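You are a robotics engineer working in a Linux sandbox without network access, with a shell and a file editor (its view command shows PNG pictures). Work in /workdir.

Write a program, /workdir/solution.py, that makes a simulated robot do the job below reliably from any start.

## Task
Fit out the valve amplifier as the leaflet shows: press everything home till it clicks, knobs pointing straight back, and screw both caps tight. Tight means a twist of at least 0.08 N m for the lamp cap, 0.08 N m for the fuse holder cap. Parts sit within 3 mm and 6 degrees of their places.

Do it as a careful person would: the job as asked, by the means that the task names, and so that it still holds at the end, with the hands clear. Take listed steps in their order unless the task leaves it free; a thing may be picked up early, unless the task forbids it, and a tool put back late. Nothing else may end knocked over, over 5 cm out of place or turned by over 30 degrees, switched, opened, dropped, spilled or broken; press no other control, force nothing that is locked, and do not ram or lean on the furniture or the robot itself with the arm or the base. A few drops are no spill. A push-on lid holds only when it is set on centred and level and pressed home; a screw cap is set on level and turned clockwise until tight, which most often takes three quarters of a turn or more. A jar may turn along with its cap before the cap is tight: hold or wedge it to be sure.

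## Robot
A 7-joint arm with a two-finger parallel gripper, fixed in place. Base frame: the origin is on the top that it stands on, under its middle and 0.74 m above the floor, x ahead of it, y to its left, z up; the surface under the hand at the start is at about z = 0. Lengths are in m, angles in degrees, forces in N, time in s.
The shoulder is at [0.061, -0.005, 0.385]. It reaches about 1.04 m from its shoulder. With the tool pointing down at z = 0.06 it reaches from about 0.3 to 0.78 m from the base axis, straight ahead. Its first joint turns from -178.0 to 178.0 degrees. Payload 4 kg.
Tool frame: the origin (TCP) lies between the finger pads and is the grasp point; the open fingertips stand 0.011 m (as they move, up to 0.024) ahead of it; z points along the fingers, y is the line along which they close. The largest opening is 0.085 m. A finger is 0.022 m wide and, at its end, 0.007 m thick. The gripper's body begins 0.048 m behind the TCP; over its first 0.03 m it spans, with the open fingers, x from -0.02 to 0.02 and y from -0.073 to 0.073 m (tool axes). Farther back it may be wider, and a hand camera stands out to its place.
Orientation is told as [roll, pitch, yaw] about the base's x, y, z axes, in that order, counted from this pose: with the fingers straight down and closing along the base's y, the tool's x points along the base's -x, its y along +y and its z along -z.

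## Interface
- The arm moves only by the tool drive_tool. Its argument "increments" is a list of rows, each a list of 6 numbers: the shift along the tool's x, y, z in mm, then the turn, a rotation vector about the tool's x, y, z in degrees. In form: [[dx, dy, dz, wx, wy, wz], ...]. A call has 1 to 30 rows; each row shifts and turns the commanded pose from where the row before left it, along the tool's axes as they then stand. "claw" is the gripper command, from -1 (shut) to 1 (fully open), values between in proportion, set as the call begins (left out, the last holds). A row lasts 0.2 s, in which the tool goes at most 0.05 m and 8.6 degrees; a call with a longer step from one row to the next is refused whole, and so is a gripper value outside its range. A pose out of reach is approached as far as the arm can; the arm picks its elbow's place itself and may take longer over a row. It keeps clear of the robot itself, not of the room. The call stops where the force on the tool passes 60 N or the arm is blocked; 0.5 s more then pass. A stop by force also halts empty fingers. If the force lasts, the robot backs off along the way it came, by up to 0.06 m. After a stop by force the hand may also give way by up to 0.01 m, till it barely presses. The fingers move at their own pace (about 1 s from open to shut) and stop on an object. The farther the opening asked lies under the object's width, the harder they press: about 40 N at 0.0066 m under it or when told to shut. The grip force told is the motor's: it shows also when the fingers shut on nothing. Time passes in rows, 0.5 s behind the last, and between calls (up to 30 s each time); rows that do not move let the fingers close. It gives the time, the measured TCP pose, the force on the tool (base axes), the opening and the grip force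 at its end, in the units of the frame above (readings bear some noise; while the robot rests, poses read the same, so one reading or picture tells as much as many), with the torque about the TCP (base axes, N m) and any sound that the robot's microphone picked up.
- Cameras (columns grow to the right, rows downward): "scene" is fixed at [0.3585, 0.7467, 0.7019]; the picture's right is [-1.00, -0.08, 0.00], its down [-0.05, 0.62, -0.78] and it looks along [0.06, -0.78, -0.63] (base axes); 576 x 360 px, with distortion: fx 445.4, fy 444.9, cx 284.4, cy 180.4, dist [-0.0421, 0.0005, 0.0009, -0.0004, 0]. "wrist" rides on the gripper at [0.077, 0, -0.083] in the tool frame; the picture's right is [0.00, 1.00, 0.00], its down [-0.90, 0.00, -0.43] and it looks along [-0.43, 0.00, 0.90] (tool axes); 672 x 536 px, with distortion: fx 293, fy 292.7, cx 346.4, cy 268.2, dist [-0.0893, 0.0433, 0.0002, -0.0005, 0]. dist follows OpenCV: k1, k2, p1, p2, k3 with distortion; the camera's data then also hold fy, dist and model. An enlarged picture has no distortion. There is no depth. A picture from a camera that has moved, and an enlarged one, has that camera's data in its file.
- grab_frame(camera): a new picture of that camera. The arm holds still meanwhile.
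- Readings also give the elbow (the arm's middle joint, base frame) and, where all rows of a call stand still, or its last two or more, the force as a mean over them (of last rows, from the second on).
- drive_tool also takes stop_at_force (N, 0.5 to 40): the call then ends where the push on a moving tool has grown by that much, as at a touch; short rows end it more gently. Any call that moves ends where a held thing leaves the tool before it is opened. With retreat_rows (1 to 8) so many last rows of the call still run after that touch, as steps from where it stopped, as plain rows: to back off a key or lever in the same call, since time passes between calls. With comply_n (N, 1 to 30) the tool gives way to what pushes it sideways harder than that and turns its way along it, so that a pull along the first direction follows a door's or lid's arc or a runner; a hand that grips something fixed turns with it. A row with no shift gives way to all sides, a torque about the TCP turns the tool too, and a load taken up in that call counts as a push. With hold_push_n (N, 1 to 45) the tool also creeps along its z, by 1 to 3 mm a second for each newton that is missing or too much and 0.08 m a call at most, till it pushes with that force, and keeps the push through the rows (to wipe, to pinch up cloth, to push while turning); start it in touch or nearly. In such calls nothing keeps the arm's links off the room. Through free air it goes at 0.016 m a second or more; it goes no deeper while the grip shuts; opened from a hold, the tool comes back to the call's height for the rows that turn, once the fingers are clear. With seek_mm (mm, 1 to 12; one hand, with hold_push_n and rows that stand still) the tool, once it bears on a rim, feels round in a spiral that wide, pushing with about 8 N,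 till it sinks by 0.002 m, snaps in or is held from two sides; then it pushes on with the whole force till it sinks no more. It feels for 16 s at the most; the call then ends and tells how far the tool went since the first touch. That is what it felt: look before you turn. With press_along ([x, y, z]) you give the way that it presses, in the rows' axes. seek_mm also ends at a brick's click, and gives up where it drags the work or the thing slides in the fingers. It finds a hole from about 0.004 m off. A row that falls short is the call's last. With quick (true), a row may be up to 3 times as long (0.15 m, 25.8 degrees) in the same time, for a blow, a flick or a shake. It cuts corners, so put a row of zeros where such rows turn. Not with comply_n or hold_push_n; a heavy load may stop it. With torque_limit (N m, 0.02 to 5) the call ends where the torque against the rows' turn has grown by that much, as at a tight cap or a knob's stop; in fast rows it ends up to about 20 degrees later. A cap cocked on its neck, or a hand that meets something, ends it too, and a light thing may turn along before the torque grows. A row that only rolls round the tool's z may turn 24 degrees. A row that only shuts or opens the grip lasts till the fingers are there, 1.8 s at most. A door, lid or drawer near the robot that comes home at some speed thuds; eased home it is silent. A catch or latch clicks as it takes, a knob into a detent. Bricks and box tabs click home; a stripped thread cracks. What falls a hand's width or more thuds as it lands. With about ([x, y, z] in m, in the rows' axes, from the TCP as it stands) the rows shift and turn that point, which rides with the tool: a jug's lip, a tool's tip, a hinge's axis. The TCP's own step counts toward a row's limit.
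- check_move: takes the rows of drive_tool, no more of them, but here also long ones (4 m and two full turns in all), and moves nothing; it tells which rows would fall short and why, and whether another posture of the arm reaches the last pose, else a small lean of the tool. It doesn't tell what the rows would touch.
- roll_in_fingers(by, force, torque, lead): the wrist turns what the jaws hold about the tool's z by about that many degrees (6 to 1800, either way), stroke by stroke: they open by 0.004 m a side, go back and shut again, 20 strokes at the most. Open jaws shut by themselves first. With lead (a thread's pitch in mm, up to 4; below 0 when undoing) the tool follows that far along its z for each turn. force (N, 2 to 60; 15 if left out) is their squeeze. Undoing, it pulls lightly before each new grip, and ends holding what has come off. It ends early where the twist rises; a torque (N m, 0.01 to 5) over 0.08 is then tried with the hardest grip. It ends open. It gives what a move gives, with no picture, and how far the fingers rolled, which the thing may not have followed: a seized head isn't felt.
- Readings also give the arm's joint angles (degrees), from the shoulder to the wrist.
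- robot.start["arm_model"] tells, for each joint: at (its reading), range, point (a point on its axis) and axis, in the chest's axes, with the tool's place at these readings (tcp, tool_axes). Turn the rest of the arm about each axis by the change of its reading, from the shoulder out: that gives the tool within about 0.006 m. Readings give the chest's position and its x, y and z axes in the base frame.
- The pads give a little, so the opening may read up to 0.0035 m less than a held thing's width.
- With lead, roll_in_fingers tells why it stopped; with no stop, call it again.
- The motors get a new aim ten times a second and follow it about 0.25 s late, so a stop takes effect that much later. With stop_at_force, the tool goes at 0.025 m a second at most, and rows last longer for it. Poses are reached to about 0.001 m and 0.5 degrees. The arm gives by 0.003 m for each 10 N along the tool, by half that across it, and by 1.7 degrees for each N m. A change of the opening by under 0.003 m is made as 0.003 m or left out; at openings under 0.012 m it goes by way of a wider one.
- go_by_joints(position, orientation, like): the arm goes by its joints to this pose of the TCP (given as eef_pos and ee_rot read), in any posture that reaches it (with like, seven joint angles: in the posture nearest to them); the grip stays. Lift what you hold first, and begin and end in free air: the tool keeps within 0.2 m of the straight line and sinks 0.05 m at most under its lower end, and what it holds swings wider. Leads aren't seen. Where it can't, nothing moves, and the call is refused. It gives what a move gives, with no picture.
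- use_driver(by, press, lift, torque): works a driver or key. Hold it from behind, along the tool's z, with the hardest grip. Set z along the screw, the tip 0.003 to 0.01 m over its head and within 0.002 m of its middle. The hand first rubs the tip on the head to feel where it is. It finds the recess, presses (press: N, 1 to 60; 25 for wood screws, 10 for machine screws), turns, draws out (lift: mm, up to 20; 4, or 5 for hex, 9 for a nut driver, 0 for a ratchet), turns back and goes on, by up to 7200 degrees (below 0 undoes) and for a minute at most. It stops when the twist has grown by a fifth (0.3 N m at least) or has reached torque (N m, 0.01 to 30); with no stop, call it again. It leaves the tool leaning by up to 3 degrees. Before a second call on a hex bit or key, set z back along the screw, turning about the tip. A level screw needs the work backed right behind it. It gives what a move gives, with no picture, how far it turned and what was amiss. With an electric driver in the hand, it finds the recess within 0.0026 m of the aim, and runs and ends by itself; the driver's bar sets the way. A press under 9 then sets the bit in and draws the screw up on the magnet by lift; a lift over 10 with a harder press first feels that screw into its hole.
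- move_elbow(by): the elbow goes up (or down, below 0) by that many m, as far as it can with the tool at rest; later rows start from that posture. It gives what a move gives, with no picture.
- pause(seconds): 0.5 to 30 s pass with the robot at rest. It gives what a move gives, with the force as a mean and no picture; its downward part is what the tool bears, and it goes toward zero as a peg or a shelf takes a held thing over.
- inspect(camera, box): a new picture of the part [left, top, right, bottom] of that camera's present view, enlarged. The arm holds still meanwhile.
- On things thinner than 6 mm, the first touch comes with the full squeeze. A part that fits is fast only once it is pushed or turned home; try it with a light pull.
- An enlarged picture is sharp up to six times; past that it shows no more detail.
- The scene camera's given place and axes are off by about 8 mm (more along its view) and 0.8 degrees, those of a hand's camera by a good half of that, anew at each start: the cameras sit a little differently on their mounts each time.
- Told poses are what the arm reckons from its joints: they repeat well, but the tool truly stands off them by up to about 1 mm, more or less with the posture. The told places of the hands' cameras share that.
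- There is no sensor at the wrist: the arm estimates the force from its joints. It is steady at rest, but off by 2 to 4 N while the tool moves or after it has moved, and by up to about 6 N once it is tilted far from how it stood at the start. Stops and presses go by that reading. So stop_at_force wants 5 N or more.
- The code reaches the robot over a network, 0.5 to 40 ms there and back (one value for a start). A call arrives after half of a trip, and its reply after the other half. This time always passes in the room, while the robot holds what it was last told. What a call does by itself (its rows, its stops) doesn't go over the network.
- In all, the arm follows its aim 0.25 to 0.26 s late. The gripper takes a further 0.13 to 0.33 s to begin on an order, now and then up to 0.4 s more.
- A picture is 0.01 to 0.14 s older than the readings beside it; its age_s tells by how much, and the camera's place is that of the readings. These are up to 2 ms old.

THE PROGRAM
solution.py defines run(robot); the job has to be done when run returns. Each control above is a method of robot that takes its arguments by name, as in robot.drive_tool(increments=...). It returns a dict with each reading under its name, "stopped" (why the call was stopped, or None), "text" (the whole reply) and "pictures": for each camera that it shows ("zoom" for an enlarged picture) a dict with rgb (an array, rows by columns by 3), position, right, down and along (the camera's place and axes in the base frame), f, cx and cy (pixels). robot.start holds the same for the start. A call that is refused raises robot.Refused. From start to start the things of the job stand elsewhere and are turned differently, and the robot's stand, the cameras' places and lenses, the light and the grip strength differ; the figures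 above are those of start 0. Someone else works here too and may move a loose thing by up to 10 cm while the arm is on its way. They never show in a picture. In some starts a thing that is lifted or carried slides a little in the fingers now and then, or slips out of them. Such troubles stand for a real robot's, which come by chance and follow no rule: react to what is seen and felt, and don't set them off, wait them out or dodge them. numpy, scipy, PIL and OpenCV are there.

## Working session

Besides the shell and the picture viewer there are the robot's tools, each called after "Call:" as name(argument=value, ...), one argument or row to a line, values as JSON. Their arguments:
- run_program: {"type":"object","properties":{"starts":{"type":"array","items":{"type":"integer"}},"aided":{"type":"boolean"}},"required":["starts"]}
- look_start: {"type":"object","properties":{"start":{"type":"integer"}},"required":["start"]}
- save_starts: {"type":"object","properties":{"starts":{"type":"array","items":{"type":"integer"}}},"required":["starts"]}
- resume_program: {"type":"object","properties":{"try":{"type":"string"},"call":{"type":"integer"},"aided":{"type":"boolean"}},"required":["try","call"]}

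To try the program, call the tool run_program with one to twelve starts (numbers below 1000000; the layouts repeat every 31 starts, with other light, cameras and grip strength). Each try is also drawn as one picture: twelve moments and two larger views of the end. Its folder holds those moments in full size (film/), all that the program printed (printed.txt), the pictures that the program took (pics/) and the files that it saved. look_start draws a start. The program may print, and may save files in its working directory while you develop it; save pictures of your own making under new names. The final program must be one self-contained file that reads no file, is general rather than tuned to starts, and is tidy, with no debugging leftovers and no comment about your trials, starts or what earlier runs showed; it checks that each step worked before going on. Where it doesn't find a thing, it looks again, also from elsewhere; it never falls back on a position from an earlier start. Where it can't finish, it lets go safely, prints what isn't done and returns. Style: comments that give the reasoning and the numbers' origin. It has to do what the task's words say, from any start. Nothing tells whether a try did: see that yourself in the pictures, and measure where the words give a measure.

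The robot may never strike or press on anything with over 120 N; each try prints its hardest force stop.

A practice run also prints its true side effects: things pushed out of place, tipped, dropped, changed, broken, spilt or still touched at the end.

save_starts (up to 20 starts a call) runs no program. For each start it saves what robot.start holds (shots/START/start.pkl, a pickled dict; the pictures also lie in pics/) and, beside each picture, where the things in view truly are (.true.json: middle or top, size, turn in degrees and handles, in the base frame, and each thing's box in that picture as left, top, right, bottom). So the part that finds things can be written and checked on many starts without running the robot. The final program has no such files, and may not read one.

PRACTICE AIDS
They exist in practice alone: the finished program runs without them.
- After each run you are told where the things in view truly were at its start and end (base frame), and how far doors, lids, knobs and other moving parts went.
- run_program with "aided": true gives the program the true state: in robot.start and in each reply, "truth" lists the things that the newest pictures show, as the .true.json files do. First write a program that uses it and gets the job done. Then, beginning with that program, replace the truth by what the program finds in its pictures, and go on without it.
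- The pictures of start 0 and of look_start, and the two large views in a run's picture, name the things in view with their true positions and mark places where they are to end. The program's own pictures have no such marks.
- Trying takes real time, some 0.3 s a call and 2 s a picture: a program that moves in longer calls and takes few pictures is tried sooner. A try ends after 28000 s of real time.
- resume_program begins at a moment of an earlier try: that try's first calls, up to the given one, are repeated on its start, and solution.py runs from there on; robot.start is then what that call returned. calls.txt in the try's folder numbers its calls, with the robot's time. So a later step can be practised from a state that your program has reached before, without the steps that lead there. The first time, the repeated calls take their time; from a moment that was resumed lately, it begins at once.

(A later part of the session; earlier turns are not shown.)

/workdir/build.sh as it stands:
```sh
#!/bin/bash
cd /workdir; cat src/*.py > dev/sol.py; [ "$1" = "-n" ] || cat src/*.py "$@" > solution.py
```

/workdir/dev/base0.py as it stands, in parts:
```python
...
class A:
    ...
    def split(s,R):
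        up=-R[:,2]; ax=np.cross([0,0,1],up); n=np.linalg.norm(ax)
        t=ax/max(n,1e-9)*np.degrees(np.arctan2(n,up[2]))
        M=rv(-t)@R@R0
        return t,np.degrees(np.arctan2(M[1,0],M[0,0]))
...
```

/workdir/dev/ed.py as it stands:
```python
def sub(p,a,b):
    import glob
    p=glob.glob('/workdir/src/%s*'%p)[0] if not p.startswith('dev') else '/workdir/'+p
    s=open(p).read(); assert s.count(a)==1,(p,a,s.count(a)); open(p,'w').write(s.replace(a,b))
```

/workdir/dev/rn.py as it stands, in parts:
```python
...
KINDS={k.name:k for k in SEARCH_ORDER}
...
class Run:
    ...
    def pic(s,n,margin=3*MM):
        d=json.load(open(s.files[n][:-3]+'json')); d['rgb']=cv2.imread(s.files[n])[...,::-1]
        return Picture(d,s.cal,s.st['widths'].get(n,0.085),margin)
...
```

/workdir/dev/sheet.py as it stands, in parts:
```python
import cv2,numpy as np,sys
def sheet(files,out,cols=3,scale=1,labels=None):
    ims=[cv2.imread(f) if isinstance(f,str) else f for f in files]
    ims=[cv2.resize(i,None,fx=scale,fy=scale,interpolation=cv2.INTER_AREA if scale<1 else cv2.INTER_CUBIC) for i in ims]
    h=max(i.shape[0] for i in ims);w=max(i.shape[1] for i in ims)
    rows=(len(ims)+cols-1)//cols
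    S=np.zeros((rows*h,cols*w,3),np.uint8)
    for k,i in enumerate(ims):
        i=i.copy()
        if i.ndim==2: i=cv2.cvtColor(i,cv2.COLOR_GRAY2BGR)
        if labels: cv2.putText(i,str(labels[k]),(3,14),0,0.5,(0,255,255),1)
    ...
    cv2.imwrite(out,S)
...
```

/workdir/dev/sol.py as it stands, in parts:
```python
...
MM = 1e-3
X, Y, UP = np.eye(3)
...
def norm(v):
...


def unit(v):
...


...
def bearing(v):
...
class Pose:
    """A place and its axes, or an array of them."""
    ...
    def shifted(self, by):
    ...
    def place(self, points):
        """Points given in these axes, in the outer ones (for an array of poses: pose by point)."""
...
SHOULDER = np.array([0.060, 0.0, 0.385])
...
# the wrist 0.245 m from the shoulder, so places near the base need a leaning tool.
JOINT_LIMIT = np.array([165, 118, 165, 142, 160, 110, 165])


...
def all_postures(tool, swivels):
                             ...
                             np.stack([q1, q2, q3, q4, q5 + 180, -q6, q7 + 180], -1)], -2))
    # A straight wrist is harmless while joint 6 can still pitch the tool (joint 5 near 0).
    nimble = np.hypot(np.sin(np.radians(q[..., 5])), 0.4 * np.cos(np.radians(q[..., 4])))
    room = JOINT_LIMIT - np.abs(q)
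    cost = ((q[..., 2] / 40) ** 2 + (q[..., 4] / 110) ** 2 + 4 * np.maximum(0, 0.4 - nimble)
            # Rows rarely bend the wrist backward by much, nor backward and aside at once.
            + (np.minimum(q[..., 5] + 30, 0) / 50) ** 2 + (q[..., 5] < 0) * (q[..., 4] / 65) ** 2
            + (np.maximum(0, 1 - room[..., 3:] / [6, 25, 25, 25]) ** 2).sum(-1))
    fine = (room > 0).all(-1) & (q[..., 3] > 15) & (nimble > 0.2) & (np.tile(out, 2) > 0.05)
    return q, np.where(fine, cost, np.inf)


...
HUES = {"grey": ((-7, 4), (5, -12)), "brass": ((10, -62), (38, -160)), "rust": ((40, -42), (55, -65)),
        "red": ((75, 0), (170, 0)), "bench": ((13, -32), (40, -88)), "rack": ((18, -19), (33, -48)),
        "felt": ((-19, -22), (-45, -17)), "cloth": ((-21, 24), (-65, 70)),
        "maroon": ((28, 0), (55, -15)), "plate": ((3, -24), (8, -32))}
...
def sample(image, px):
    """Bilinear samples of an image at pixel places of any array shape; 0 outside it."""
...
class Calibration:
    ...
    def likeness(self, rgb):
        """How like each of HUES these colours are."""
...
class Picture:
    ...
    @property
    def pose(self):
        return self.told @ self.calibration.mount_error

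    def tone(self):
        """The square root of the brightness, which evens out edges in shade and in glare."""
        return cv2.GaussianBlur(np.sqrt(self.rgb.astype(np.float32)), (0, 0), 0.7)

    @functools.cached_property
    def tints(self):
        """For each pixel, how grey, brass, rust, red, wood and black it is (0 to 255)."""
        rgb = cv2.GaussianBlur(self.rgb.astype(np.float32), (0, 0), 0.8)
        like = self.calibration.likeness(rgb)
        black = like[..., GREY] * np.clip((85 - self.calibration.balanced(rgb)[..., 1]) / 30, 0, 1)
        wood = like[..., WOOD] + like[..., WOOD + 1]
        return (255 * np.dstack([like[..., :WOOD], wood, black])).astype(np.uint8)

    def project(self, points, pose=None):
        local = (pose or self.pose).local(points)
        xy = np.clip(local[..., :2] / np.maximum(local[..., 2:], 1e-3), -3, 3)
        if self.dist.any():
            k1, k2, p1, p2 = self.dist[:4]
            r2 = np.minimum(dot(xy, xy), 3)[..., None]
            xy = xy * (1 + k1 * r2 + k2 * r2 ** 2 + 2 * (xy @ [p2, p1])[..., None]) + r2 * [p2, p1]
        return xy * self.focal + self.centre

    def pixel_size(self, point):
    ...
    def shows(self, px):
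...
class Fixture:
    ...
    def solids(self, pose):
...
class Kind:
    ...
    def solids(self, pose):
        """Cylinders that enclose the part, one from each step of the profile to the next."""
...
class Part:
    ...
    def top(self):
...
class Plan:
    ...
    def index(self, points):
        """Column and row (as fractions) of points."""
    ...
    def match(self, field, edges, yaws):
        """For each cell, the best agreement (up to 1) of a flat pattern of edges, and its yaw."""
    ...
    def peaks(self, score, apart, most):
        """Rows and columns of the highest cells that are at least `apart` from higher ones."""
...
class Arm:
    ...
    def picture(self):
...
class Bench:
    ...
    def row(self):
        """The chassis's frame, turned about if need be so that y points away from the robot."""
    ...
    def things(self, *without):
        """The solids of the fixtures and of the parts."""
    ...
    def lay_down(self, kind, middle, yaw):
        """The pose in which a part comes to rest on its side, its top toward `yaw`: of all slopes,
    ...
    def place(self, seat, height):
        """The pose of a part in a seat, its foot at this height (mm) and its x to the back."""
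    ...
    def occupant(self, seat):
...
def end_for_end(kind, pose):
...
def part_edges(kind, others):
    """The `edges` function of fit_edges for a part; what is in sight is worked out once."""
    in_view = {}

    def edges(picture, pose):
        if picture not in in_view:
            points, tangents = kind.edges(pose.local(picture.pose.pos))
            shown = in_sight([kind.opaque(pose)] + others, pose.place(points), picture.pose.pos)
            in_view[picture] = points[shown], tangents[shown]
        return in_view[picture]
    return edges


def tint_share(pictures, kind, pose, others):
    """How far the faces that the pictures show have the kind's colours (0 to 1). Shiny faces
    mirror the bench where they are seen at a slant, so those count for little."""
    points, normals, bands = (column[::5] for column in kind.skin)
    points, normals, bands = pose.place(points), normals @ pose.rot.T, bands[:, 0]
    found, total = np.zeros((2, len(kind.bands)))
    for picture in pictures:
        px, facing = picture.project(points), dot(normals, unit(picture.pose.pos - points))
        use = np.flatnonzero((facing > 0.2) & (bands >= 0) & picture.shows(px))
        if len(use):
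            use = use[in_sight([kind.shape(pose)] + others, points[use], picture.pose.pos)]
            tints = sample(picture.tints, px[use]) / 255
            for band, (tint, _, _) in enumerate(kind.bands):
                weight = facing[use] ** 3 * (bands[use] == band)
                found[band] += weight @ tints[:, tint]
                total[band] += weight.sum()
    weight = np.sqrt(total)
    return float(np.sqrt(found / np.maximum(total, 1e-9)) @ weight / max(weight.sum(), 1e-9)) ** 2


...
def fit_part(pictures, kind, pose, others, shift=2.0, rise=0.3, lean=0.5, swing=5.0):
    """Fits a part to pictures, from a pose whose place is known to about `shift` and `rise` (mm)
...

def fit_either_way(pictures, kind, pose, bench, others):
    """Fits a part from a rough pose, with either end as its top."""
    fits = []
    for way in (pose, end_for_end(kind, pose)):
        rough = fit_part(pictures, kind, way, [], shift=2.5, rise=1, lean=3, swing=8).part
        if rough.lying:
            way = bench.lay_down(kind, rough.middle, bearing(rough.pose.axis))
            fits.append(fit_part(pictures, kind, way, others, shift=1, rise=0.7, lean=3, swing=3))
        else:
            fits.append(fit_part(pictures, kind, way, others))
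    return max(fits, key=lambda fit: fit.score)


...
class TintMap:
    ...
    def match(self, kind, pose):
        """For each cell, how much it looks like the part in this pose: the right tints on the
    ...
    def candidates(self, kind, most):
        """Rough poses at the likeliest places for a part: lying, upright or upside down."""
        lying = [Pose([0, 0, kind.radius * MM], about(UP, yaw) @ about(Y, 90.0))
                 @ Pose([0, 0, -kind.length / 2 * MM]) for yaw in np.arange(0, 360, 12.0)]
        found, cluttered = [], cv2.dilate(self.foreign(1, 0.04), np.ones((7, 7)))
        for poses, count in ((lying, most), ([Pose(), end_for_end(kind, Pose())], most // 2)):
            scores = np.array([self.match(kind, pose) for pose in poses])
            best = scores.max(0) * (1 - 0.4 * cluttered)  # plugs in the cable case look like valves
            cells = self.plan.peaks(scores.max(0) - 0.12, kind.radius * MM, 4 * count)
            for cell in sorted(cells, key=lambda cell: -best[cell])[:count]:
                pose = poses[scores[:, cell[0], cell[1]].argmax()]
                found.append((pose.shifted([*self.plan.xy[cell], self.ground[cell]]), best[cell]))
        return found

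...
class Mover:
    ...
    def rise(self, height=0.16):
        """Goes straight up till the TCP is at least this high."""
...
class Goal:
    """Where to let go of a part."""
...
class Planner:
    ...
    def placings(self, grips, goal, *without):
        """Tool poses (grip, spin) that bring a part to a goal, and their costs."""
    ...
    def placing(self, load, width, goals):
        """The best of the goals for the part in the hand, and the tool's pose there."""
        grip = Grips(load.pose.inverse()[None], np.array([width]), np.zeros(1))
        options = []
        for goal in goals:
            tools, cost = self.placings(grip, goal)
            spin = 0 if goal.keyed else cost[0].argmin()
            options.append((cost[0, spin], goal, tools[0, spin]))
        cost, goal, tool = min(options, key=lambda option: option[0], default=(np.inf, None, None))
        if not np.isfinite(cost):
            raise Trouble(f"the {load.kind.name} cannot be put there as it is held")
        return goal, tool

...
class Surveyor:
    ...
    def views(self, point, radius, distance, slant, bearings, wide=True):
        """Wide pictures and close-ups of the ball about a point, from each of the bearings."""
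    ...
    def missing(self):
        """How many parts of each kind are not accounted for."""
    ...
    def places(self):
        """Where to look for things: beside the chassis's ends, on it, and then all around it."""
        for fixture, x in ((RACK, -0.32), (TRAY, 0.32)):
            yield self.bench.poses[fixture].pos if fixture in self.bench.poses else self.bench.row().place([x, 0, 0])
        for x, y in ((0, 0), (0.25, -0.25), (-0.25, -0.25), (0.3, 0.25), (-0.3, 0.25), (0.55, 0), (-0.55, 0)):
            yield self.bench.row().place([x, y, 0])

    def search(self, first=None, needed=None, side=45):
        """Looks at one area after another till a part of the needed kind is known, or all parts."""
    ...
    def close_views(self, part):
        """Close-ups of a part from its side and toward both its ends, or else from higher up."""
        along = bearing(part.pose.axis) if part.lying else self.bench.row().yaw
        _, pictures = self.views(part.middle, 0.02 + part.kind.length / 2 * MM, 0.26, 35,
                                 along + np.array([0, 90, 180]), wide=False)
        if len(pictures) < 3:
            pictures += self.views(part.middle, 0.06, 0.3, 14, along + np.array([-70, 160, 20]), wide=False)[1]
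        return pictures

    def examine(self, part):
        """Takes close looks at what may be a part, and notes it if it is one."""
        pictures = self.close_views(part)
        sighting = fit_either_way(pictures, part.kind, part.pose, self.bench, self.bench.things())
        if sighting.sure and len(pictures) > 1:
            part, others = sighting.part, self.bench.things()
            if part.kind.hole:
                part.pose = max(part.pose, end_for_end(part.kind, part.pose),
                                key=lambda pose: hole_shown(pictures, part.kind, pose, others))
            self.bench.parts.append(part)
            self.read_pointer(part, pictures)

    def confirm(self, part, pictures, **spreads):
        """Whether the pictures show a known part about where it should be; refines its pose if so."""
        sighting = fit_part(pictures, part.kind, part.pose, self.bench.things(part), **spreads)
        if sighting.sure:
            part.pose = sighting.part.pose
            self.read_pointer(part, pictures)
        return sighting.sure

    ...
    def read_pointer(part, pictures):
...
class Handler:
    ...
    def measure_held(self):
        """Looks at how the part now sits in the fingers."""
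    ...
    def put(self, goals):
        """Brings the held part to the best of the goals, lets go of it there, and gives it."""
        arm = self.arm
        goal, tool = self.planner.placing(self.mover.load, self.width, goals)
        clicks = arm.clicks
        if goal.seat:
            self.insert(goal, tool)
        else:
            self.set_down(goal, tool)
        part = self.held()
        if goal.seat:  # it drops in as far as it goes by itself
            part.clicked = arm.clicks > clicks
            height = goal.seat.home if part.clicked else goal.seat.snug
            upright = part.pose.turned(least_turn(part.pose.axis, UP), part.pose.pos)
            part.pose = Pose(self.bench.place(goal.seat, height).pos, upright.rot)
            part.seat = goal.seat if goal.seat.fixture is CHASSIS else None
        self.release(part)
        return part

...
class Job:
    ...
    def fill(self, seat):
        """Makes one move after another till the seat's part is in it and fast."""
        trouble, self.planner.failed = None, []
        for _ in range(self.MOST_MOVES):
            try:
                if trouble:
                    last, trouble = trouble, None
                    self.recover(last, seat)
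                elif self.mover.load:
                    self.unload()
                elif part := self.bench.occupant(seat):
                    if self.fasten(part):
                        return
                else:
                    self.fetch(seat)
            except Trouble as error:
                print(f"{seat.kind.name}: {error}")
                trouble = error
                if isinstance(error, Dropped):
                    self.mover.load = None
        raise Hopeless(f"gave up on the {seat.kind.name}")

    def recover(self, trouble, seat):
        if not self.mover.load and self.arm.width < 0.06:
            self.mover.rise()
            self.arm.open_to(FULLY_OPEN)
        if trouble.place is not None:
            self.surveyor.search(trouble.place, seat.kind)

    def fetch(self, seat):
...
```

```bash
cd /workdir; grep -v "refit\|held\| grip\|inserted\|trued\|== seat\|sank" runs/023_start6/ev.txt | cut -c1-120 | awk '!/glance/ || /FAIL/' | head -90 | cut -c1-110; echo; grep -A28 "seat 7" runs/023_start2/ev.txt | cut -c1-110
```

```text
25 t42 calib (0.5 4.4 8.3) [-0.27 -0.2  -0.64] chassis (291.0 263.7 0.1) -91.1 s0.47
49 t79 calib (1.7 6.4 10.7) [-0.19 -0.28 -0.52] chassis (288.3 262.5 -0.3) -91.2 s0.76
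65 t95 located rack (271.1 572.1 -0.4) 90.2
65 t95 study (295.2 582.4) missing {'knob': 6, 'fuse': 1, 'bulb': 1, 'fuse cap': 1, 'lamp cap': 1, 'preamp val
82 t117 located tray (282.0 -65.5 -0.4) -89.9
82 t117 study (281.4 -57.4) missing {'bulb': 1, 'lamp cap': 1, 'preamp valve': 1, 'shield': 3}
94 t150 examine shield (362 -154 21) LY177/89 70/90 ok T(2.2 -0.0 -0.8)/89
107 t180 examine shield (356 41 19) LY142/102 78/86 ok T(2.6 -0.3 -0.6)/102
119 t203 examine shield (367 -19 21) LY-173/89 70/87 ok T(2.7 0.0 -0.9)/89
129 t226 examine preamp valve (191 541 10) LY-97/89 67/86 ok T(1.0 0.1 -0.6)/90
142 t260 examine lamp cap (211 18 18) LY142/89 72/78 ok 
151 t276 examine bulb (260 -187 4) LY-165/88 36/29 NO 
163 t292 examine bulb (507 9 13) up0 14/31 NO 
181 t310 study (288.3 262.5) missing {'bulb': 1}
192 t331 examine bulb (375 168 127) up1 23/25 NO 
201 t346 examine bulb (310 485 33) up0 15/0 NO 
208 t357  NOCROSS (-95.5 12.1 213.9) tilt20 [ 164.   17.   -5.  137.   -3.   45. -136.] [ 48.  24. -10. 138.  
208 t357  NOCROSS (-95.5 12.1 213.9) tilt20 [ 164.   17.   -5.  137.   -3.   45. -136.] [ 48.  24. -10. 138.  
210 t360  NOCROSS (-95.5 12.1 213.9) tilt20 [ 164.   17.   -5.  137.   -3.   45. -136.] [ 44.   1. -12. 122.  
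210 t360  NOCROSS (-56.4 20.8 203.2) tilt33 [158.  27. -11. 135.   3.  52. 139.] [ 44.   1. -12. 122.  -3.  85
210 t360  NOCROSS (-56.4 20.8 203.2) tilt33 [163.  27.  -5. 135.   1.  51. 143.] [ 44.   1. -12. 122.  -3.  85
216 t378 study (33.0 18.1) missing {'bulb': 1}
216 t378  NOCROSS (226.8 -236.3 153.2) tilt18 [-64.  33.   5. 124. -23.  39. -74.] [154.  28. -17. 135.   6.  
216 t378  NOCROSS (226.8 -236.3 153.2) tilt18 [-67.  33.   0. 124. -19.  38. -78.] [154.  28. -17. 135.   6.  
227 t410 examine bulb (261 -187 5) LY-165/88 41/28 NO 
239 t431 examine bulb (272 -185 3) LY6/88 36/30 NO 
257 t455 study (43.9 518.0) missing {'bulb': 1}
276 t480 study (531.8 -42.8) missing {'bulb': 1}
287 t503 examine bulb (276 -190 4) LY-28/87 22/24 NO 
303 t527 study (544.8 557.1) missing {'bulb': 1}
323 t554 study (276.4 -287.3) missing {'bulb': 1}
333 t569 examine bulb (260 -187 3) LY-166/87 41/30 NO 
344 t587 study (300.3 812.5) missing {'bulb': 1}
361 t613 examine bulb (212 700 13) up0 23/51 NO 
361 t613 PLAN knob (257 -133 16) up0 c1.2 a15 h10 tilt15 -> seat cpu0
387 t660 PLAN knob (300 -59 16) up0 c1.2 a15 h10 tilt15 -> seat cpu0
410 t690 PLAN knob (300 -121 16) up0 c1.3 a8 h10 tilt8 -> seat cpu0
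432 t719 PLAN knob (257 -71 16) up0 c1.3 a15 h10 tilt15 -> seat cpu0
456 t758 PLAN knob (256 -9 16) up0 c1.4 a15 h10 tilt15 -> seat cpu0
479 t784 PLAN knob (299 2 16) up0 c1.3 a15 h10 tilt15 -> seat cpu0
501 t808 PLAN fuse (210 -96 23) up2 c1.6 a22 h28 tilt21 -> seat cpu4
537 t851 study (271.1 572.1) missing {'bulb': 1}
556 t885 study (282.0 -65.5) missing {'bulb': 1}
566 t904 examine bulb (260 -187 4) LY-166/88 42/28 NO 
577 t919 examine bulb (506 7 13) up0 13/41 NO 
588 t938 examine bulb (339 98 127) up1 21/21 NO 
605 t954 study (288.7 262.8) missing {'bulb': 1}
614 t969 examine bulb (378 269 121) up0 25/24 NO 
618 t976  NOCROSS (-95.7 12.1 213.9) tilt20 [ 159.   17.  -11.  137.   -1.   45. -139.] [ 39.  26. -23. 137.  
618 t976  NOCROSS (-95.7 12.1 213.9) tilt20 [ 164.   17.   -5.  137.   -3.   45. -136.] [ 39.  26. -23. 137.  
629 t1016 study (32.8 18.2) missing {'bulb': 1}
629 t1016  NOCROSS (226.0 -234.5 153.3) tilt18 [-64.  33.   5. 125. -23.  38. -73.] [150.  23. -28. 136.  14. 
629 t1016  NOCROSS (226.0 -234.5 153.3) tilt18 [-68.  33.   0. 125. -20.  37. -77.] [150.  23. -28. 136.  14. 
640 t1045 examine bulb (260 -187 4) LY-166/87 41/29 NO 
657 t1064 study (43.7 518.0) missing {'bulb': 1}
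676 t1089 study (531.6 -42.7) missing {'bulb': 1}
691 t1111 study (544.7 557.1) missing {'bulb': 1}
709 t1135 study (276.2 -287.2) missing {'bulb': 1}
719 t1154 study (300.2 812.5) missing {'bulb': 1}
736 t1184 examine bulb (311 707 13) up0 16/42 NO 
751 t1209 examine bulb (345 695 13) up0 19/46 NO 
768 t1225 study (271.1 572.2) missing {'bulb': 1}
785 t1248 study (282.0 -65.3) missing {'bulb': 1}
795 t1265 examine bulb (260 -187 4) LY-166/88 42/29 NO 
805 t1279 examine bulb (256 -188 13) LY-91/180 13/11 NO 
822 t1296 study (288.7 262.4) missing {'bulb': 1}
832 t1315 examine bulb (334 217 121) up0 16/16 NO 
848 t1340 examine bulb (484 383 13) up0 20/56 NO 
853 t1349  NOCROSS (-50.4 32.3 205.5) tilt31 [150.  25. -11. 137.   2.  50. 134.] [ 49.  24. -13. 138.   2.  4
853 t1349  NOCROSS (-50.4 32.3 205.5) tilt31 [158.  24.   0. 137.  -2.  50. 140.] [ 49.  24. -13. 138.   2.  4
859 t1372 study (32.9 17.8) missing {'bulb': 1}
859 t1372  NOCROSS (222.9 -232.3 152.4) tilt16 [-65.  32.   5. 128. -26.  35. -70.] [151.  25. -10. 137.   1. 
859 t1372  NOCROSS (222.9 -232.3 152.4) tilt16 [-69.  32.   0. 127. -22.  34. -74.] [151.  25. -10. 137.   1. 
861 t1376  NOCROSS (222.9 -232.3 152.4) tilt16 [-69.  32.   0. 127. -22.  34. -74.] [145.   2. -14. 122.  -2. 
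861 t1376  NOCROSS (315.9 -223.2 149.5) tilt21 [-28.  41.  11. 107.  -0.  53. -48.] [145.   2. -14. 122.  -2. 
861 t1376  NOCROSS (315.9 -223.2 149.5) tilt21 [-36.  41.   0. 107.   8.  53. -56.] [145.   2. -14. 122.  -2. 
878 t1415 examine bulb (260 -187 4) LY-167/87 49/67 ok 
878 t1415 PLAN bulb (260 -187 4) LY-167/87 c14.7 a22 h16 tilt65 -> seat cpu3
888 t1439 TROUBLE the fingers met something
906 t1460  glance4 bulb 21/30 d (0.8 1.8 0.1) a0.9 z3.3   FAIL
906 t1460 study (237.0 -193.3) missing {'bulb': 1}
917 t1476 examine bulb (259 -179 4) LY-169/88 45/54 NO 
934 t1496 study (270.8 572.0) missing {'bulb': 1}
950 t1517 study (282.0 -65.6) missing {'bulb': 1}
960 t1537 examine bulb (259 -179 4) LY-169/88 44/53 NO 
970 t1549 examine bulb (506 10 13) up0 13/41 NO 
979 t1564 examine bulb (333 103 127) up0 19/15 NO 
995 t1581 study (288.3 262.4) missing {'bulb': 1}
1004 t1594 examine bulb (371 243 121) up0 18/38 NO 
1013 t1608 examine bulb (338 169 127) up0 15/23 NO 

363 t548 == seat 7 bulb
363 t548 PLAN bulb (196 -205 12) LY-28/88 c13.6 a120 h31 tilt43 -> lay cpu3
369 t562  glance bulb 18/0 d (3.2 1.9 0.0) a0.5 z11.9   FAIL
382 t590  glance3 bulb 25/0 d (-4.3 -0.3 1.3) a8.8 z11.9   FAIL
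382 t590 TROUBLE the bulb is not where it should be
401 t616 study (196.4 -205.3) missing {'bulb': 1}
413 t643 examine bulb (181 -251 4) LY-16/87 71/67 ok 
413 t643 PLAN bulb (181 -251 4) LY-16/87 c9.8 a90 h2 tilt3 -> lay cpu3
418 t658  glance bulb 94/92 d (-0.3 0.6 -0.0) a0.1 z3.8   
426 t667  sound dz-0.0 tool-1.6
427 t668  grip w8.9/9.0 f40 off (0.1 0.5 1.6)
432 t676  held 82/59 d (-0.3 -0.7 0.2) a1.2  TAKEN 
437 t682  glance bulb 91/89 d (-1.1 0.5 -0.3) a1.2 z4.1   
437 t682 PLAN bulb (88 -389 4) LY-91/86 c6.2 a45 h14 tilt41 -> seat cpu2
441 t689  glance bulb 91/66 d (-0.0 0.1 0.1) a0.2 z4.2   
449 t698  sound dz-0.6 tool-1.3
450 t699  grip w10.3/10.0 f40 off (0.8 -0.3 1.1)
456 t712  held 91/54 d (-0.4 -0.6 0.3) a0.9  TAKEN 
457 t712  refit s0.79 (-0.1 -0.4 0.0) 0.02
461 t716  held 91/53 d (0.2 -0.5 -1.1) a2.2  TAKEN 
461 t716  inserted foot (-0.1 -0.8 59.1) clicks 0
464 t718  glance bulb 98/65 d (-0.0 -0.1 -0.1) a1.1 z52.8   
475 t737  top press True
475 t737 == seat 8 fuse cap
475 t737 PLAN fuse cap (203 -85 18) up0 c0.8 a22 h6 tilt22 -> seat cpu0
479 t742  glance fuse cap 85/58 d (0.4 -0.1 -0.0) a0.1 z8.0   
483 t747  grip w20.8/21.0 f40 off (-0.5 -0.1 0.2)
486 t751  held 87/55 d (-1.0 0.1 -0.1) a1.4  TAKEN 
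487 t751  refit s0.82 (0.1 0.0 -0.0) -0.05
```

```bash
cd /workdir; python3 dev/rn.py 4 0.55 23:6 145 148 151 872 875 878 883 917; grep -A200 "^1013 " runs/023_start6/ev.txt | grep -v "refit\|NOCROSS\|study\| NO $" | head -28 | cut -c1-110; sed -n '/^883 /,/^889 /p' runs/023_start6/log.txt | cut -c1-170
```

```text
1123 t1791 examine bulb (259 -179 3) LY-169/88 53/53 ok 
1123 t1791 PLAN bulb (259 -179 3) LY-169/88 c17.5 a105 h24 tilt17 -> lay cpu3
1128 t1805  glance bulb 92/87 d (-0.1 -0.4 -0.0) a0.7 z3.3   
1134 t1812  sound dz0.8 tool-0.1
1135 t1814  grip w10.4/10.0 f41 off (-0.0 0.3 0.1)
1140 t1825  held 92/88 d (0.7 -1.3 -0.2) a1.6  TAKEN 
1145 t1831  glance bulb 90/94 d (-0.4 -0.0 -0.5) a2.2 z4.0   
1145 t1831 PLAN bulb (119 -390 4) LY-89/86 c6.0 a45 h14 tilt41 -> seat cpu2
1149 t1839  glance bulb 91/71 d (0.4 -0.3 0.1) a0.2 z4.1   
1157 t1848  sound dz-0.9 tool-1.7
1158 t1849  grip w10.4/10.0 f42 off (0.8 -0.4 1.6)
1162 t1858  held 91/30 d (2.0 -1.9 1.6) a7.3  TAKEN 
1168 t1863  held 86/20 d (0.4 0.2 -2.1) a0.4  TAKEN 
1173 t1867  held 83/26 d (0.7 -0.1 -0.9) a0.2  TAKEN 
1178 t1871  held 74/23 d (0.1 0.1 -0.2) a0.7  TAKEN 
1182 t1875  held 64/16 d (1.2 -0.9 -0.1) a0.3   
1182 t1875  inserted foot (2.3 -1.4 59.7) clicks 0
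1185 t1878  glance bulb 99/31 d (0.2 0.1 0.2) a0.3 z52.9   
1195 t1894  top press True
1195 t1894 == seat 8 fuse cap
1195 t1894 PLAN fuse cap (211 -43 16) up1 c0.7 a22 h9 tilt23 -> seat cpu0
1199 t1899  glance fuse cap 95/69 d (0.0 1.0 -0.0) a0.1 z6.7   
1203 t1904  grip w20.4/21.0 f41 off (0.4 0.2 -0.4)
1206 t1908  held 88/67 d (0.5 0.2 0.8) a0.0  TAKEN 
1213 t1915  inserted foot (0.4 0.4 71.6) clicks 0
1216 t1918  glance fuse cap 90/77 d (-0.5 -0.0 -0.3) a0.7 z70.1   
1216 t1918  stroke tilt22 sweep105
1291 t2066  screwed True
883 drive incre=3 t 1434.0 [237.0, -192.6, 62.9] [0, 65, -167] F [1.6, 0.1, 0.5] Tz 0.17 w 14.0 0 q [-105, 77, 6, 128, -73, 60, -150]  
884 inspect
   #  glance bulb 70/60 d (-0.3 -0.4 -0.0) a0.7 z3.3   
885 drive incre=6 stop_=7.0 t 1435.8 [236.9, -193.1, 34.6] [0, 65, -166] F [-0.1, 0.0, 0.3] Tz 0.11 w 14.0 0 q [-104, 81, 6, 125, -73, 60, -150]  
886 drive incre=2 stop_=7.0 t 1436.7 [235.9, -193.3, 29.6] [0, 65, -166] F [-0.3, 2.0, 4.7] Tz 0.08 w 14.0 0 q [-104, 82, 6, 124, -73, 60, -150]  
887 drive incre=3 stop_=7.0 t 1437.8 [235.8, -192.8, 29.5] [0, 65, -166] F [0.5, 1.2, 2.3] Tz -0.16 w 14.0 0 q [-104, 82, 7, 124, -73, 61, -150]  stopped in row 3: the fo
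888 drive incre=4 t 1439.2 [236.6, -194.3, 62.1] [0, 65, -166] F [1.5, 0.0, -1.7] Tz -0.09 w 14.0 0 q [-104, 77, 7, 128, -72, 62, -151]  
   # TROUBLE the fingers met something
889 drive incre=5 t 1440.7 [236.9, -192.9, 161.5] [0, 65, -166] F [1.0, 0.7, -1.5] Tz -0.22 w 14.0 0 q [-103, 60, 9, 136, -66, 64, -160]  
```

View /workdir/view/a.png

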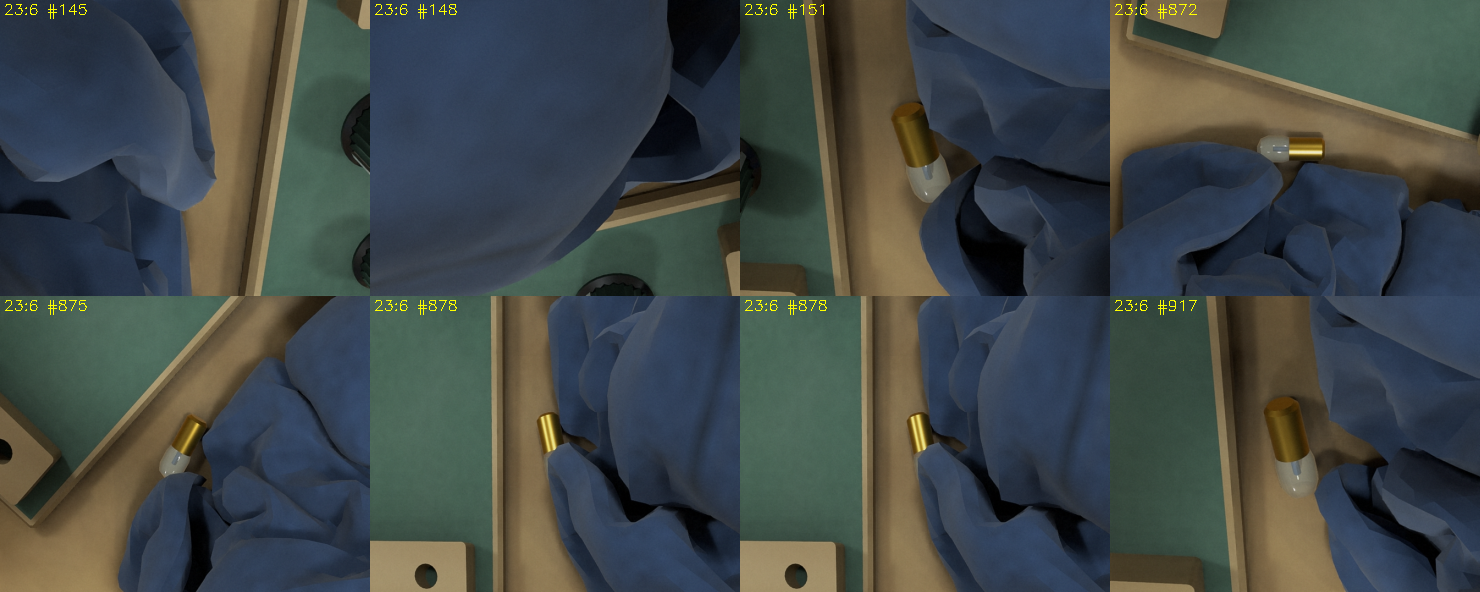

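```bash
cd /workdir/dev; python3 - <<'E'
from ed import sub
sub('25','''    def project(self, points, pose=None):''','''    @functools.cached_property
    def cloth(self):
        """The pixels that show the cloth, but for a border of two."""
        like = self.calibration.likeness(cv2.GaussianBlur(self.rgb.astype(np.float32), (0, 0), 1.5))
        return cv2.erode((like[..., list(HUES).index("cloth")] > 0.7).astype(np.uint8), np.ones((5, 5)))

    def veiled(self, points):
        """Which of these points of a part have the cloth in front of them."""
        return sample(self.cloth, self.project(points)) > 0

    def project(self, points, pose=None):''')
sub('57','''    """The `edges` function of fit_edges for a part; what is in sight is worked out once."""''',
'''    """The `edges` function of fit_edges for a part. What known things hide is worked out once.
    A picture in which the cloth hides most of the part is of no use."""''')
sub('57','''            in_view[picture] = points[shown], tangents[shown]
        return in_view[picture]
''','''            in_view[picture] = points[shown], tangents[shown]
        points, tangents = in_view[picture]
        bare = ~picture.veiled(pose.place(points))
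        bare &= bare.sum() > 0.4 * len(bare)
        return points[bare], tangents[bare]
''')
sub('57','''        use = np.flatnonzero((facing > 0.2) & (bands >= 0) & picture.shows(px))
''','''        use = np.flatnonzero((facing > 0.2) & (bands >= 0) & picture.shows(px) & ~picture.veiled(points))
''')
sub('57','''def fit_either_way(pictures, kind, pose, bench, others):
    """Fits a part from a rough pose, with either end as its top."""
    fits = []
    for way in (pose, end_for_end(kind, pose)):
        rough = fit_part(pictures, kind, way, [], shift=2.5, rise=1, lean=3, swing=8).part
''','''def fit_either_way(pictures, kind, pose, bench, others, slides=(0,)):
    """Fits a part from a rough pose, with either end as its top. One that lies is also tried
    at `slides` (mm) along its axis, the way in which a fit is most easily caught."""
    fits = []
    for slide, way in itertools.product(slides if Part(kind, pose).lying else (0,), (pose, end_for_end(kind, pose))):
        way = way.shifted(slide * MM * pose.axis)
        rough = fit_part(pictures, kind, way, [], shift=2.5, rise=1, lean=3, swing=8).part
''')
sub('57','''            cells = self.plan.peaks(scores.max(0) - 0.12, kind.radius * MM, 4 * count)
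''','''            low = self.ground < self.bench.level + 0.06  # nothing gets onto a transformer
            cells = self.plan.peaks(low * scores.max(0) - 0.12, kind.radius * MM, 4 * count)
''')
sub('70','''        """Close-ups of a part from its side and toward both its ends, or else from higher up."""
        along = bearing(part.pose.axis) if part.lying else self.bench.row().yaw
        _, pictures = self.views(part.middle, 0.02 + part.kind.length / 2 * MM, 0.26, 35,
                                 along + np.array([0, 90, 180]), wide=False)
        if len(pictures) < 3:
            pictures += self.views(part.middle, 0.06, 0.3, 14, along + np.array([-70, 160, 20]), wide=False)[1]
        return pictures
''','''        """Close-ups of a part toward both its ends and from its side, or else from higher up,
        till three show it clear of the cloth."""
        along = bearing(part.pose.axis) if part.lying else self.bench.row().yaw
        pictures, hull = [], part.pose.place(part.kind.hull)
        for slant, side in ((35, 0), (35, 90), (35, 180), (35, 270), (16, 290), (16, 160), (16, 70), (16, 0)):
            if sum(picture.veiled(hull).mean() < 0.3 for picture in pictures) < 3:
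                pictures += self.views(part.middle, 0.02 + part.kind.length / 2 * MM, 0.29 - slant * MM,
                                       slant, [along + side], wide=False)[1]
        return pictures
''')
sub('70','''        sighting = fit_either_way(pictures, part.kind, part.pose, self.bench, self.bench.things())
''','''        sighting = fit_either_way(pictures, part.kind, part.pose, self.bench, self.bench.things(), (0, -4, 4))
''')
sub('70','''    def confirm(self, part, pictures, **spreads):''','''    def check_seat(self, seat):
        """Notes a part that has got into its seat unseen, as by slipping out of the fingers there."""
        bench = self.bench
        pictures = self.close_views(Part(seat.kind, bench.place(seat, seat.snug)))
        sighting = max((fit_part(pictures, seat.kind, bench.place(seat, height), bench.things(), 1, 1.5, 2)
                        for height in np.arange(seat.home, seat.snug + 8, 3)), key=lambda s: s.score)
        if sighting.sure:
            sighting.part.seat = seat
            bench.parts.append(sighting.part)
            self.read_pointer(sighting.part, pictures)

    def confirm(self, part, pictures, **spreads):''')
sub('70','''        for x, y in ((0, 0), (0.25, -0.25), (-0.25, -0.25), (0.3, 0.25), (-0.3, 0.25), (0.55, 0), (-0.55, 0)):
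            yield self.bench.row().place([x, y, 0])
''','''        for x, y in ((0, 0), (0.5, -0.1), (-0.5, -0.1), (0.3, -0.22), (-0.3, -0.22), (0.3, 0.25), (-0.3, 0.25)):
            point = self.bench.row().place([x, y, 0])
            out = (point - SHOULDER) * [1, 1, 0]
            yield point + unit(out) * max(0, 0.25 - norm(out))  # nearer, the arm hides too much
''')
sub('90','''        if trouble.place is not None:
            self.surveyor.search(trouble.place, seat.kind)
''','''        if self.mover.load:
            self.handler.measure_held()
        if trouble.place is None:
            return
        at_seat = norm((trouble.place - self.bench.place(seat, 0).pos)[:2]) < 0.07
        if at_seat and self.surveyor.missing()[seat.kind] and not self.bench.occupant(seat):
            self.mover.rise()
            self.surveyor.check_seat(seat)
            if self.bench.occupant(seat):
                return
        self.surveyor.search(trouble.place, seat.kind)
''')
sub('80','''        if goal.seat:  # it drops in as far as it goes by itself
            part.clicked = arm.clicks > clicks
            height = goal.seat.home if part.clicked else goal.seat.snug
''','''        if goal.seat:  # it drops in as far as it goes by itself, or stays where it was pushed
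            part.clicked = arm.clicks > clicks
            foot = (part.pose.pos[2] - self.bench.level) / MM
            height = goal.seat.home if part.clicked else np.clip(foot + 1, goal.seat.home, goal.seat.snug)
''')
sub('65','''        options = []
        for goal in goals:
            tools, cost = self.placings(grip, goal)
''','''        options = []
        # Fingers that reach deeper than planned touch down first, and the part drops the rest.
        raised = [Goal(goal.pose.shifted(UP * 2.5 * MM), goal.cost + 2) for goal in goals if not goal.seat]
        for goal in goals + raised:
            tools, cost = self.placings(grip, goal)
''')
sub('20','''    fine = (room > 0).all(-1) & (q[..., 3] > 15) & (nimble > 0.2) & (np.tile(out, 2) > 0.05)
''','''    fine = ((room > 0).all(-1) & (q[..., 0] < BEFORE_POST) & (q[..., 3] > 15) & (nimble > 0.2)
            & (np.tile(out, 2) > 0.05))
''')
sub('20','''JOINT_LIMIT = np.array([165, 118, 165, 142, 160, 110, 165])
''','''JOINT_LIMIT = np.array([150, 118, 165, 142, 160, 110, 165])
BEFORE_POST = 106  # joint 1: any farther to the left, the arm gets behind the post on its foot plate
''')
E
cd ..; ./build.sh -n; cd dev; cat > f3.py <<'E'
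# re-score all recorded examinations
from rn import *
import re
for d in sorted(glob.glob('../runs/023_*/')+glob.glob('../runs/022_*/'))[int(sys.argv[1])::2]:
    r=d[8:11]+':'+re.search(r'start(\d+)',d)[1]
    try: R=Run(r); b=R.bench()
    except Exception as e: continue
    if not b.poses: continue
    others=[s for f,p in b.poses.items() for s in f.solids(p)]; seen=[]; out=[]
    L=open(d+'log.txt').read().split('\n')
    for l in open(d+'ev.txt'):
        m=re.match(r'(\d+) \S+ examine (.*?) \((\S+) (\S+) (\S+)\) (up|LY)(-?\d+)\S* (\d+/\d+) (ok|NO)',l)
        if not m: continue
        n=int(m[1]); kind=KINDS[m[2]]; mid=np.array([float(m[k]) for k in (3,4,5)])*MM
        if mid[2]>0.1 or sum(norm(mid-s)<0.01 for s in seen)>0: continue
        seen.append(mid)
        ns=[k for k in sorted(R.files) if k<=n][-3:]; Ps=[R.pic(k) for k in ns]
        pose=b.lay_down(kind,mid,float(m[7])) if m[6]=='LY' else Pose(mid-UP*kind.length/2*MM)
        S=fit_either_way(Ps,kind,pose,b,others,(0,-4,4))
        out.append('%s%s %s>%d/%d=%d'%(m[2][:4],'*'*(m[9]=='ok'),m[8],S.edges*100,S.tints*100,100*S.edges*S.tints**.25)+('@%d,%d'%tuple(mid[:2]*1e3) if m[9]=='NO' and S.edges*S.tints**.25>.33 else ''))
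    print(r,' | '.join(out),flush=True)
E
timeout 570 python3 f3.py 0 > /tmp/a.txt 2>&1 & timeout 570 python3 f3.py 1 > /tmp/b.txt 2>&1; wait; cat /tmp/a.txt /tmp/b.txt
```

```text
022:0 shie* 54/88>54/88=53 | prea* 73/84>78/83=74 | bulb* 73/82>72/81=68 | bulb* 63/76>64/78=60 | shie* 69/92>69/92=67
022:17 shie* 81/85>81/85=78 | shie* 74/91>74/91=73 | shie* 75/88>75/88=73 | prea* 79/88>72/87=70 | prea* 78/84>75/85=72 | bulb* 89/87>89/87=86 | prea* 79/86>76/86=73 | shie* 77/88>77/88=75
022:22 shie* 64/73>65/73=60 | shie* 70/87>66/86=63 | prea* 80/87>77/87=75 | bulb* 77/73>79/74=73 | bulb* 67/75>74/75=69
022:5 shie* 77/87>68/86=66 | prea* 74/92>71/92=70 | bulb* 83/78>84/79=79
023:11 prea* 67/81>66/81=62 | prea* 68/89>68/89=66 | bulb* 73/89>81/88=78 | knob* 85/61>87/62=77
023:28 shie* 69/83>67/83=64 | prea* 76/85>75/85=73 | bulb 40/45>66/80=62@294,-229 | bulb 17/60>23/86=22 | bulb 15/40>11/66=10 | bulb 28/49>34/75=32 | bulb 18/58>21/81=20 | bulb 0/0>29/43=23 | bulb 0/0>26/45=22 | bulb 22/64>27/64=24 | bulb 25/26>25/24=18 | bulb 21/21>19/30=14 | bulb 7/0>8/0=1 | bulb 32/58>33/55=28 | bulb 35/48>45/74=42@195,776 | bulb 13/47>16/46=13 | bulb 20/31>24/32=18 | bulb 25/8>27/8=15 | bulb 14/0>11/0=2 | bulb 19/48>20/84=20 | bulb 23/61>22/61=19 | bulb 17/17>29/37=22 | bulb 29/37>32/37=25 | bulb 24/47>25/47=20
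023:4 prea* 72/87>73/87=70 | bulb* 87/92>85/92=83
023:7 
022:1 shie* 75/84>72/85=70 | prea* 69/88>71/88=68 | prea* 78/87>73/87=71
022:2 shie* 74/82>75/82=71 | prea* 65/88>68/87=66 | bulb* 84/81>83/81=78 | bulb* 71/69>84/86=81
022:28 shie* 75/84>73/84=70 | prea* 82/86>76/85=73 | bulb* 34/45>62/80=59 | bulb* 55/54>71/76=66 | bulb* 83/77>80/76=75 | bulb* 92/81>93/81=89 | bulb* 85/83>89/84=86 | bulb* 92/83>95/84=91 | bulb* 60/77>79/86=76
022:9 rect* 76/80>67/80=64 | shie* 77/78>77/78=72 | prea* 77/84>75/84=72 | bulb* 61/67>56/68=51 | bulb 33/30>32/31=24 | bulb 21/56>12/83=12
023:2 shie* 70/79>70/79=66 | prea* 71/87>71/87=69 | bulb 41/66>78/82=75@195,-204 | bulb 13/59>11/84=10 | bulb 20/41>18/56=16 | bulb* 71/67>84/87=81 | shie 14/82>18/93=18 | shie* 66/82>66/83=63 | shie 17/45>20/36=16 | shie* 79/48>80/49=67 | shie* 78/48>80/48=67 | shie* 75/48>75/48=63
023:3 shie* 73/76>69/77=65 | bulb 33/43>56/82=54@312,-163 | bulb 25/25>17/27=12
023:6 shie* 70/90>71/90=69 | shie* 78/86>78/86=75 | shie* 70/87>68/88=66 | prea* 67/86>66/86=64 | lamp* 72/78>72/78=68 | bulb 36/29>83/78=78@260,-187 | bulb 14/31>15/34=11 | bulb 15/0>18/16=11 | bulb 36/30>68/89=66@272,-185 | bulb 23/51>23/84=22 | bulb 16/42>18/77=17 | bulb 19/46>21/55=18 | bulb 20/56>14/72=13 | bulb 15/18>23/37=18 | shie* 77/87>77/87=74
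023:8 shie* 80/88>80/88=77 | shie* 84/77>84/77=78 | prea* 79/88>81/87=79 | lamp* 85/69>85/65=76 | knob* 82/72>78/74=72 | shie 25/75>25/77=24 | shie* 88/47>87/47=73 | shie* 83/47>85/47=70
```

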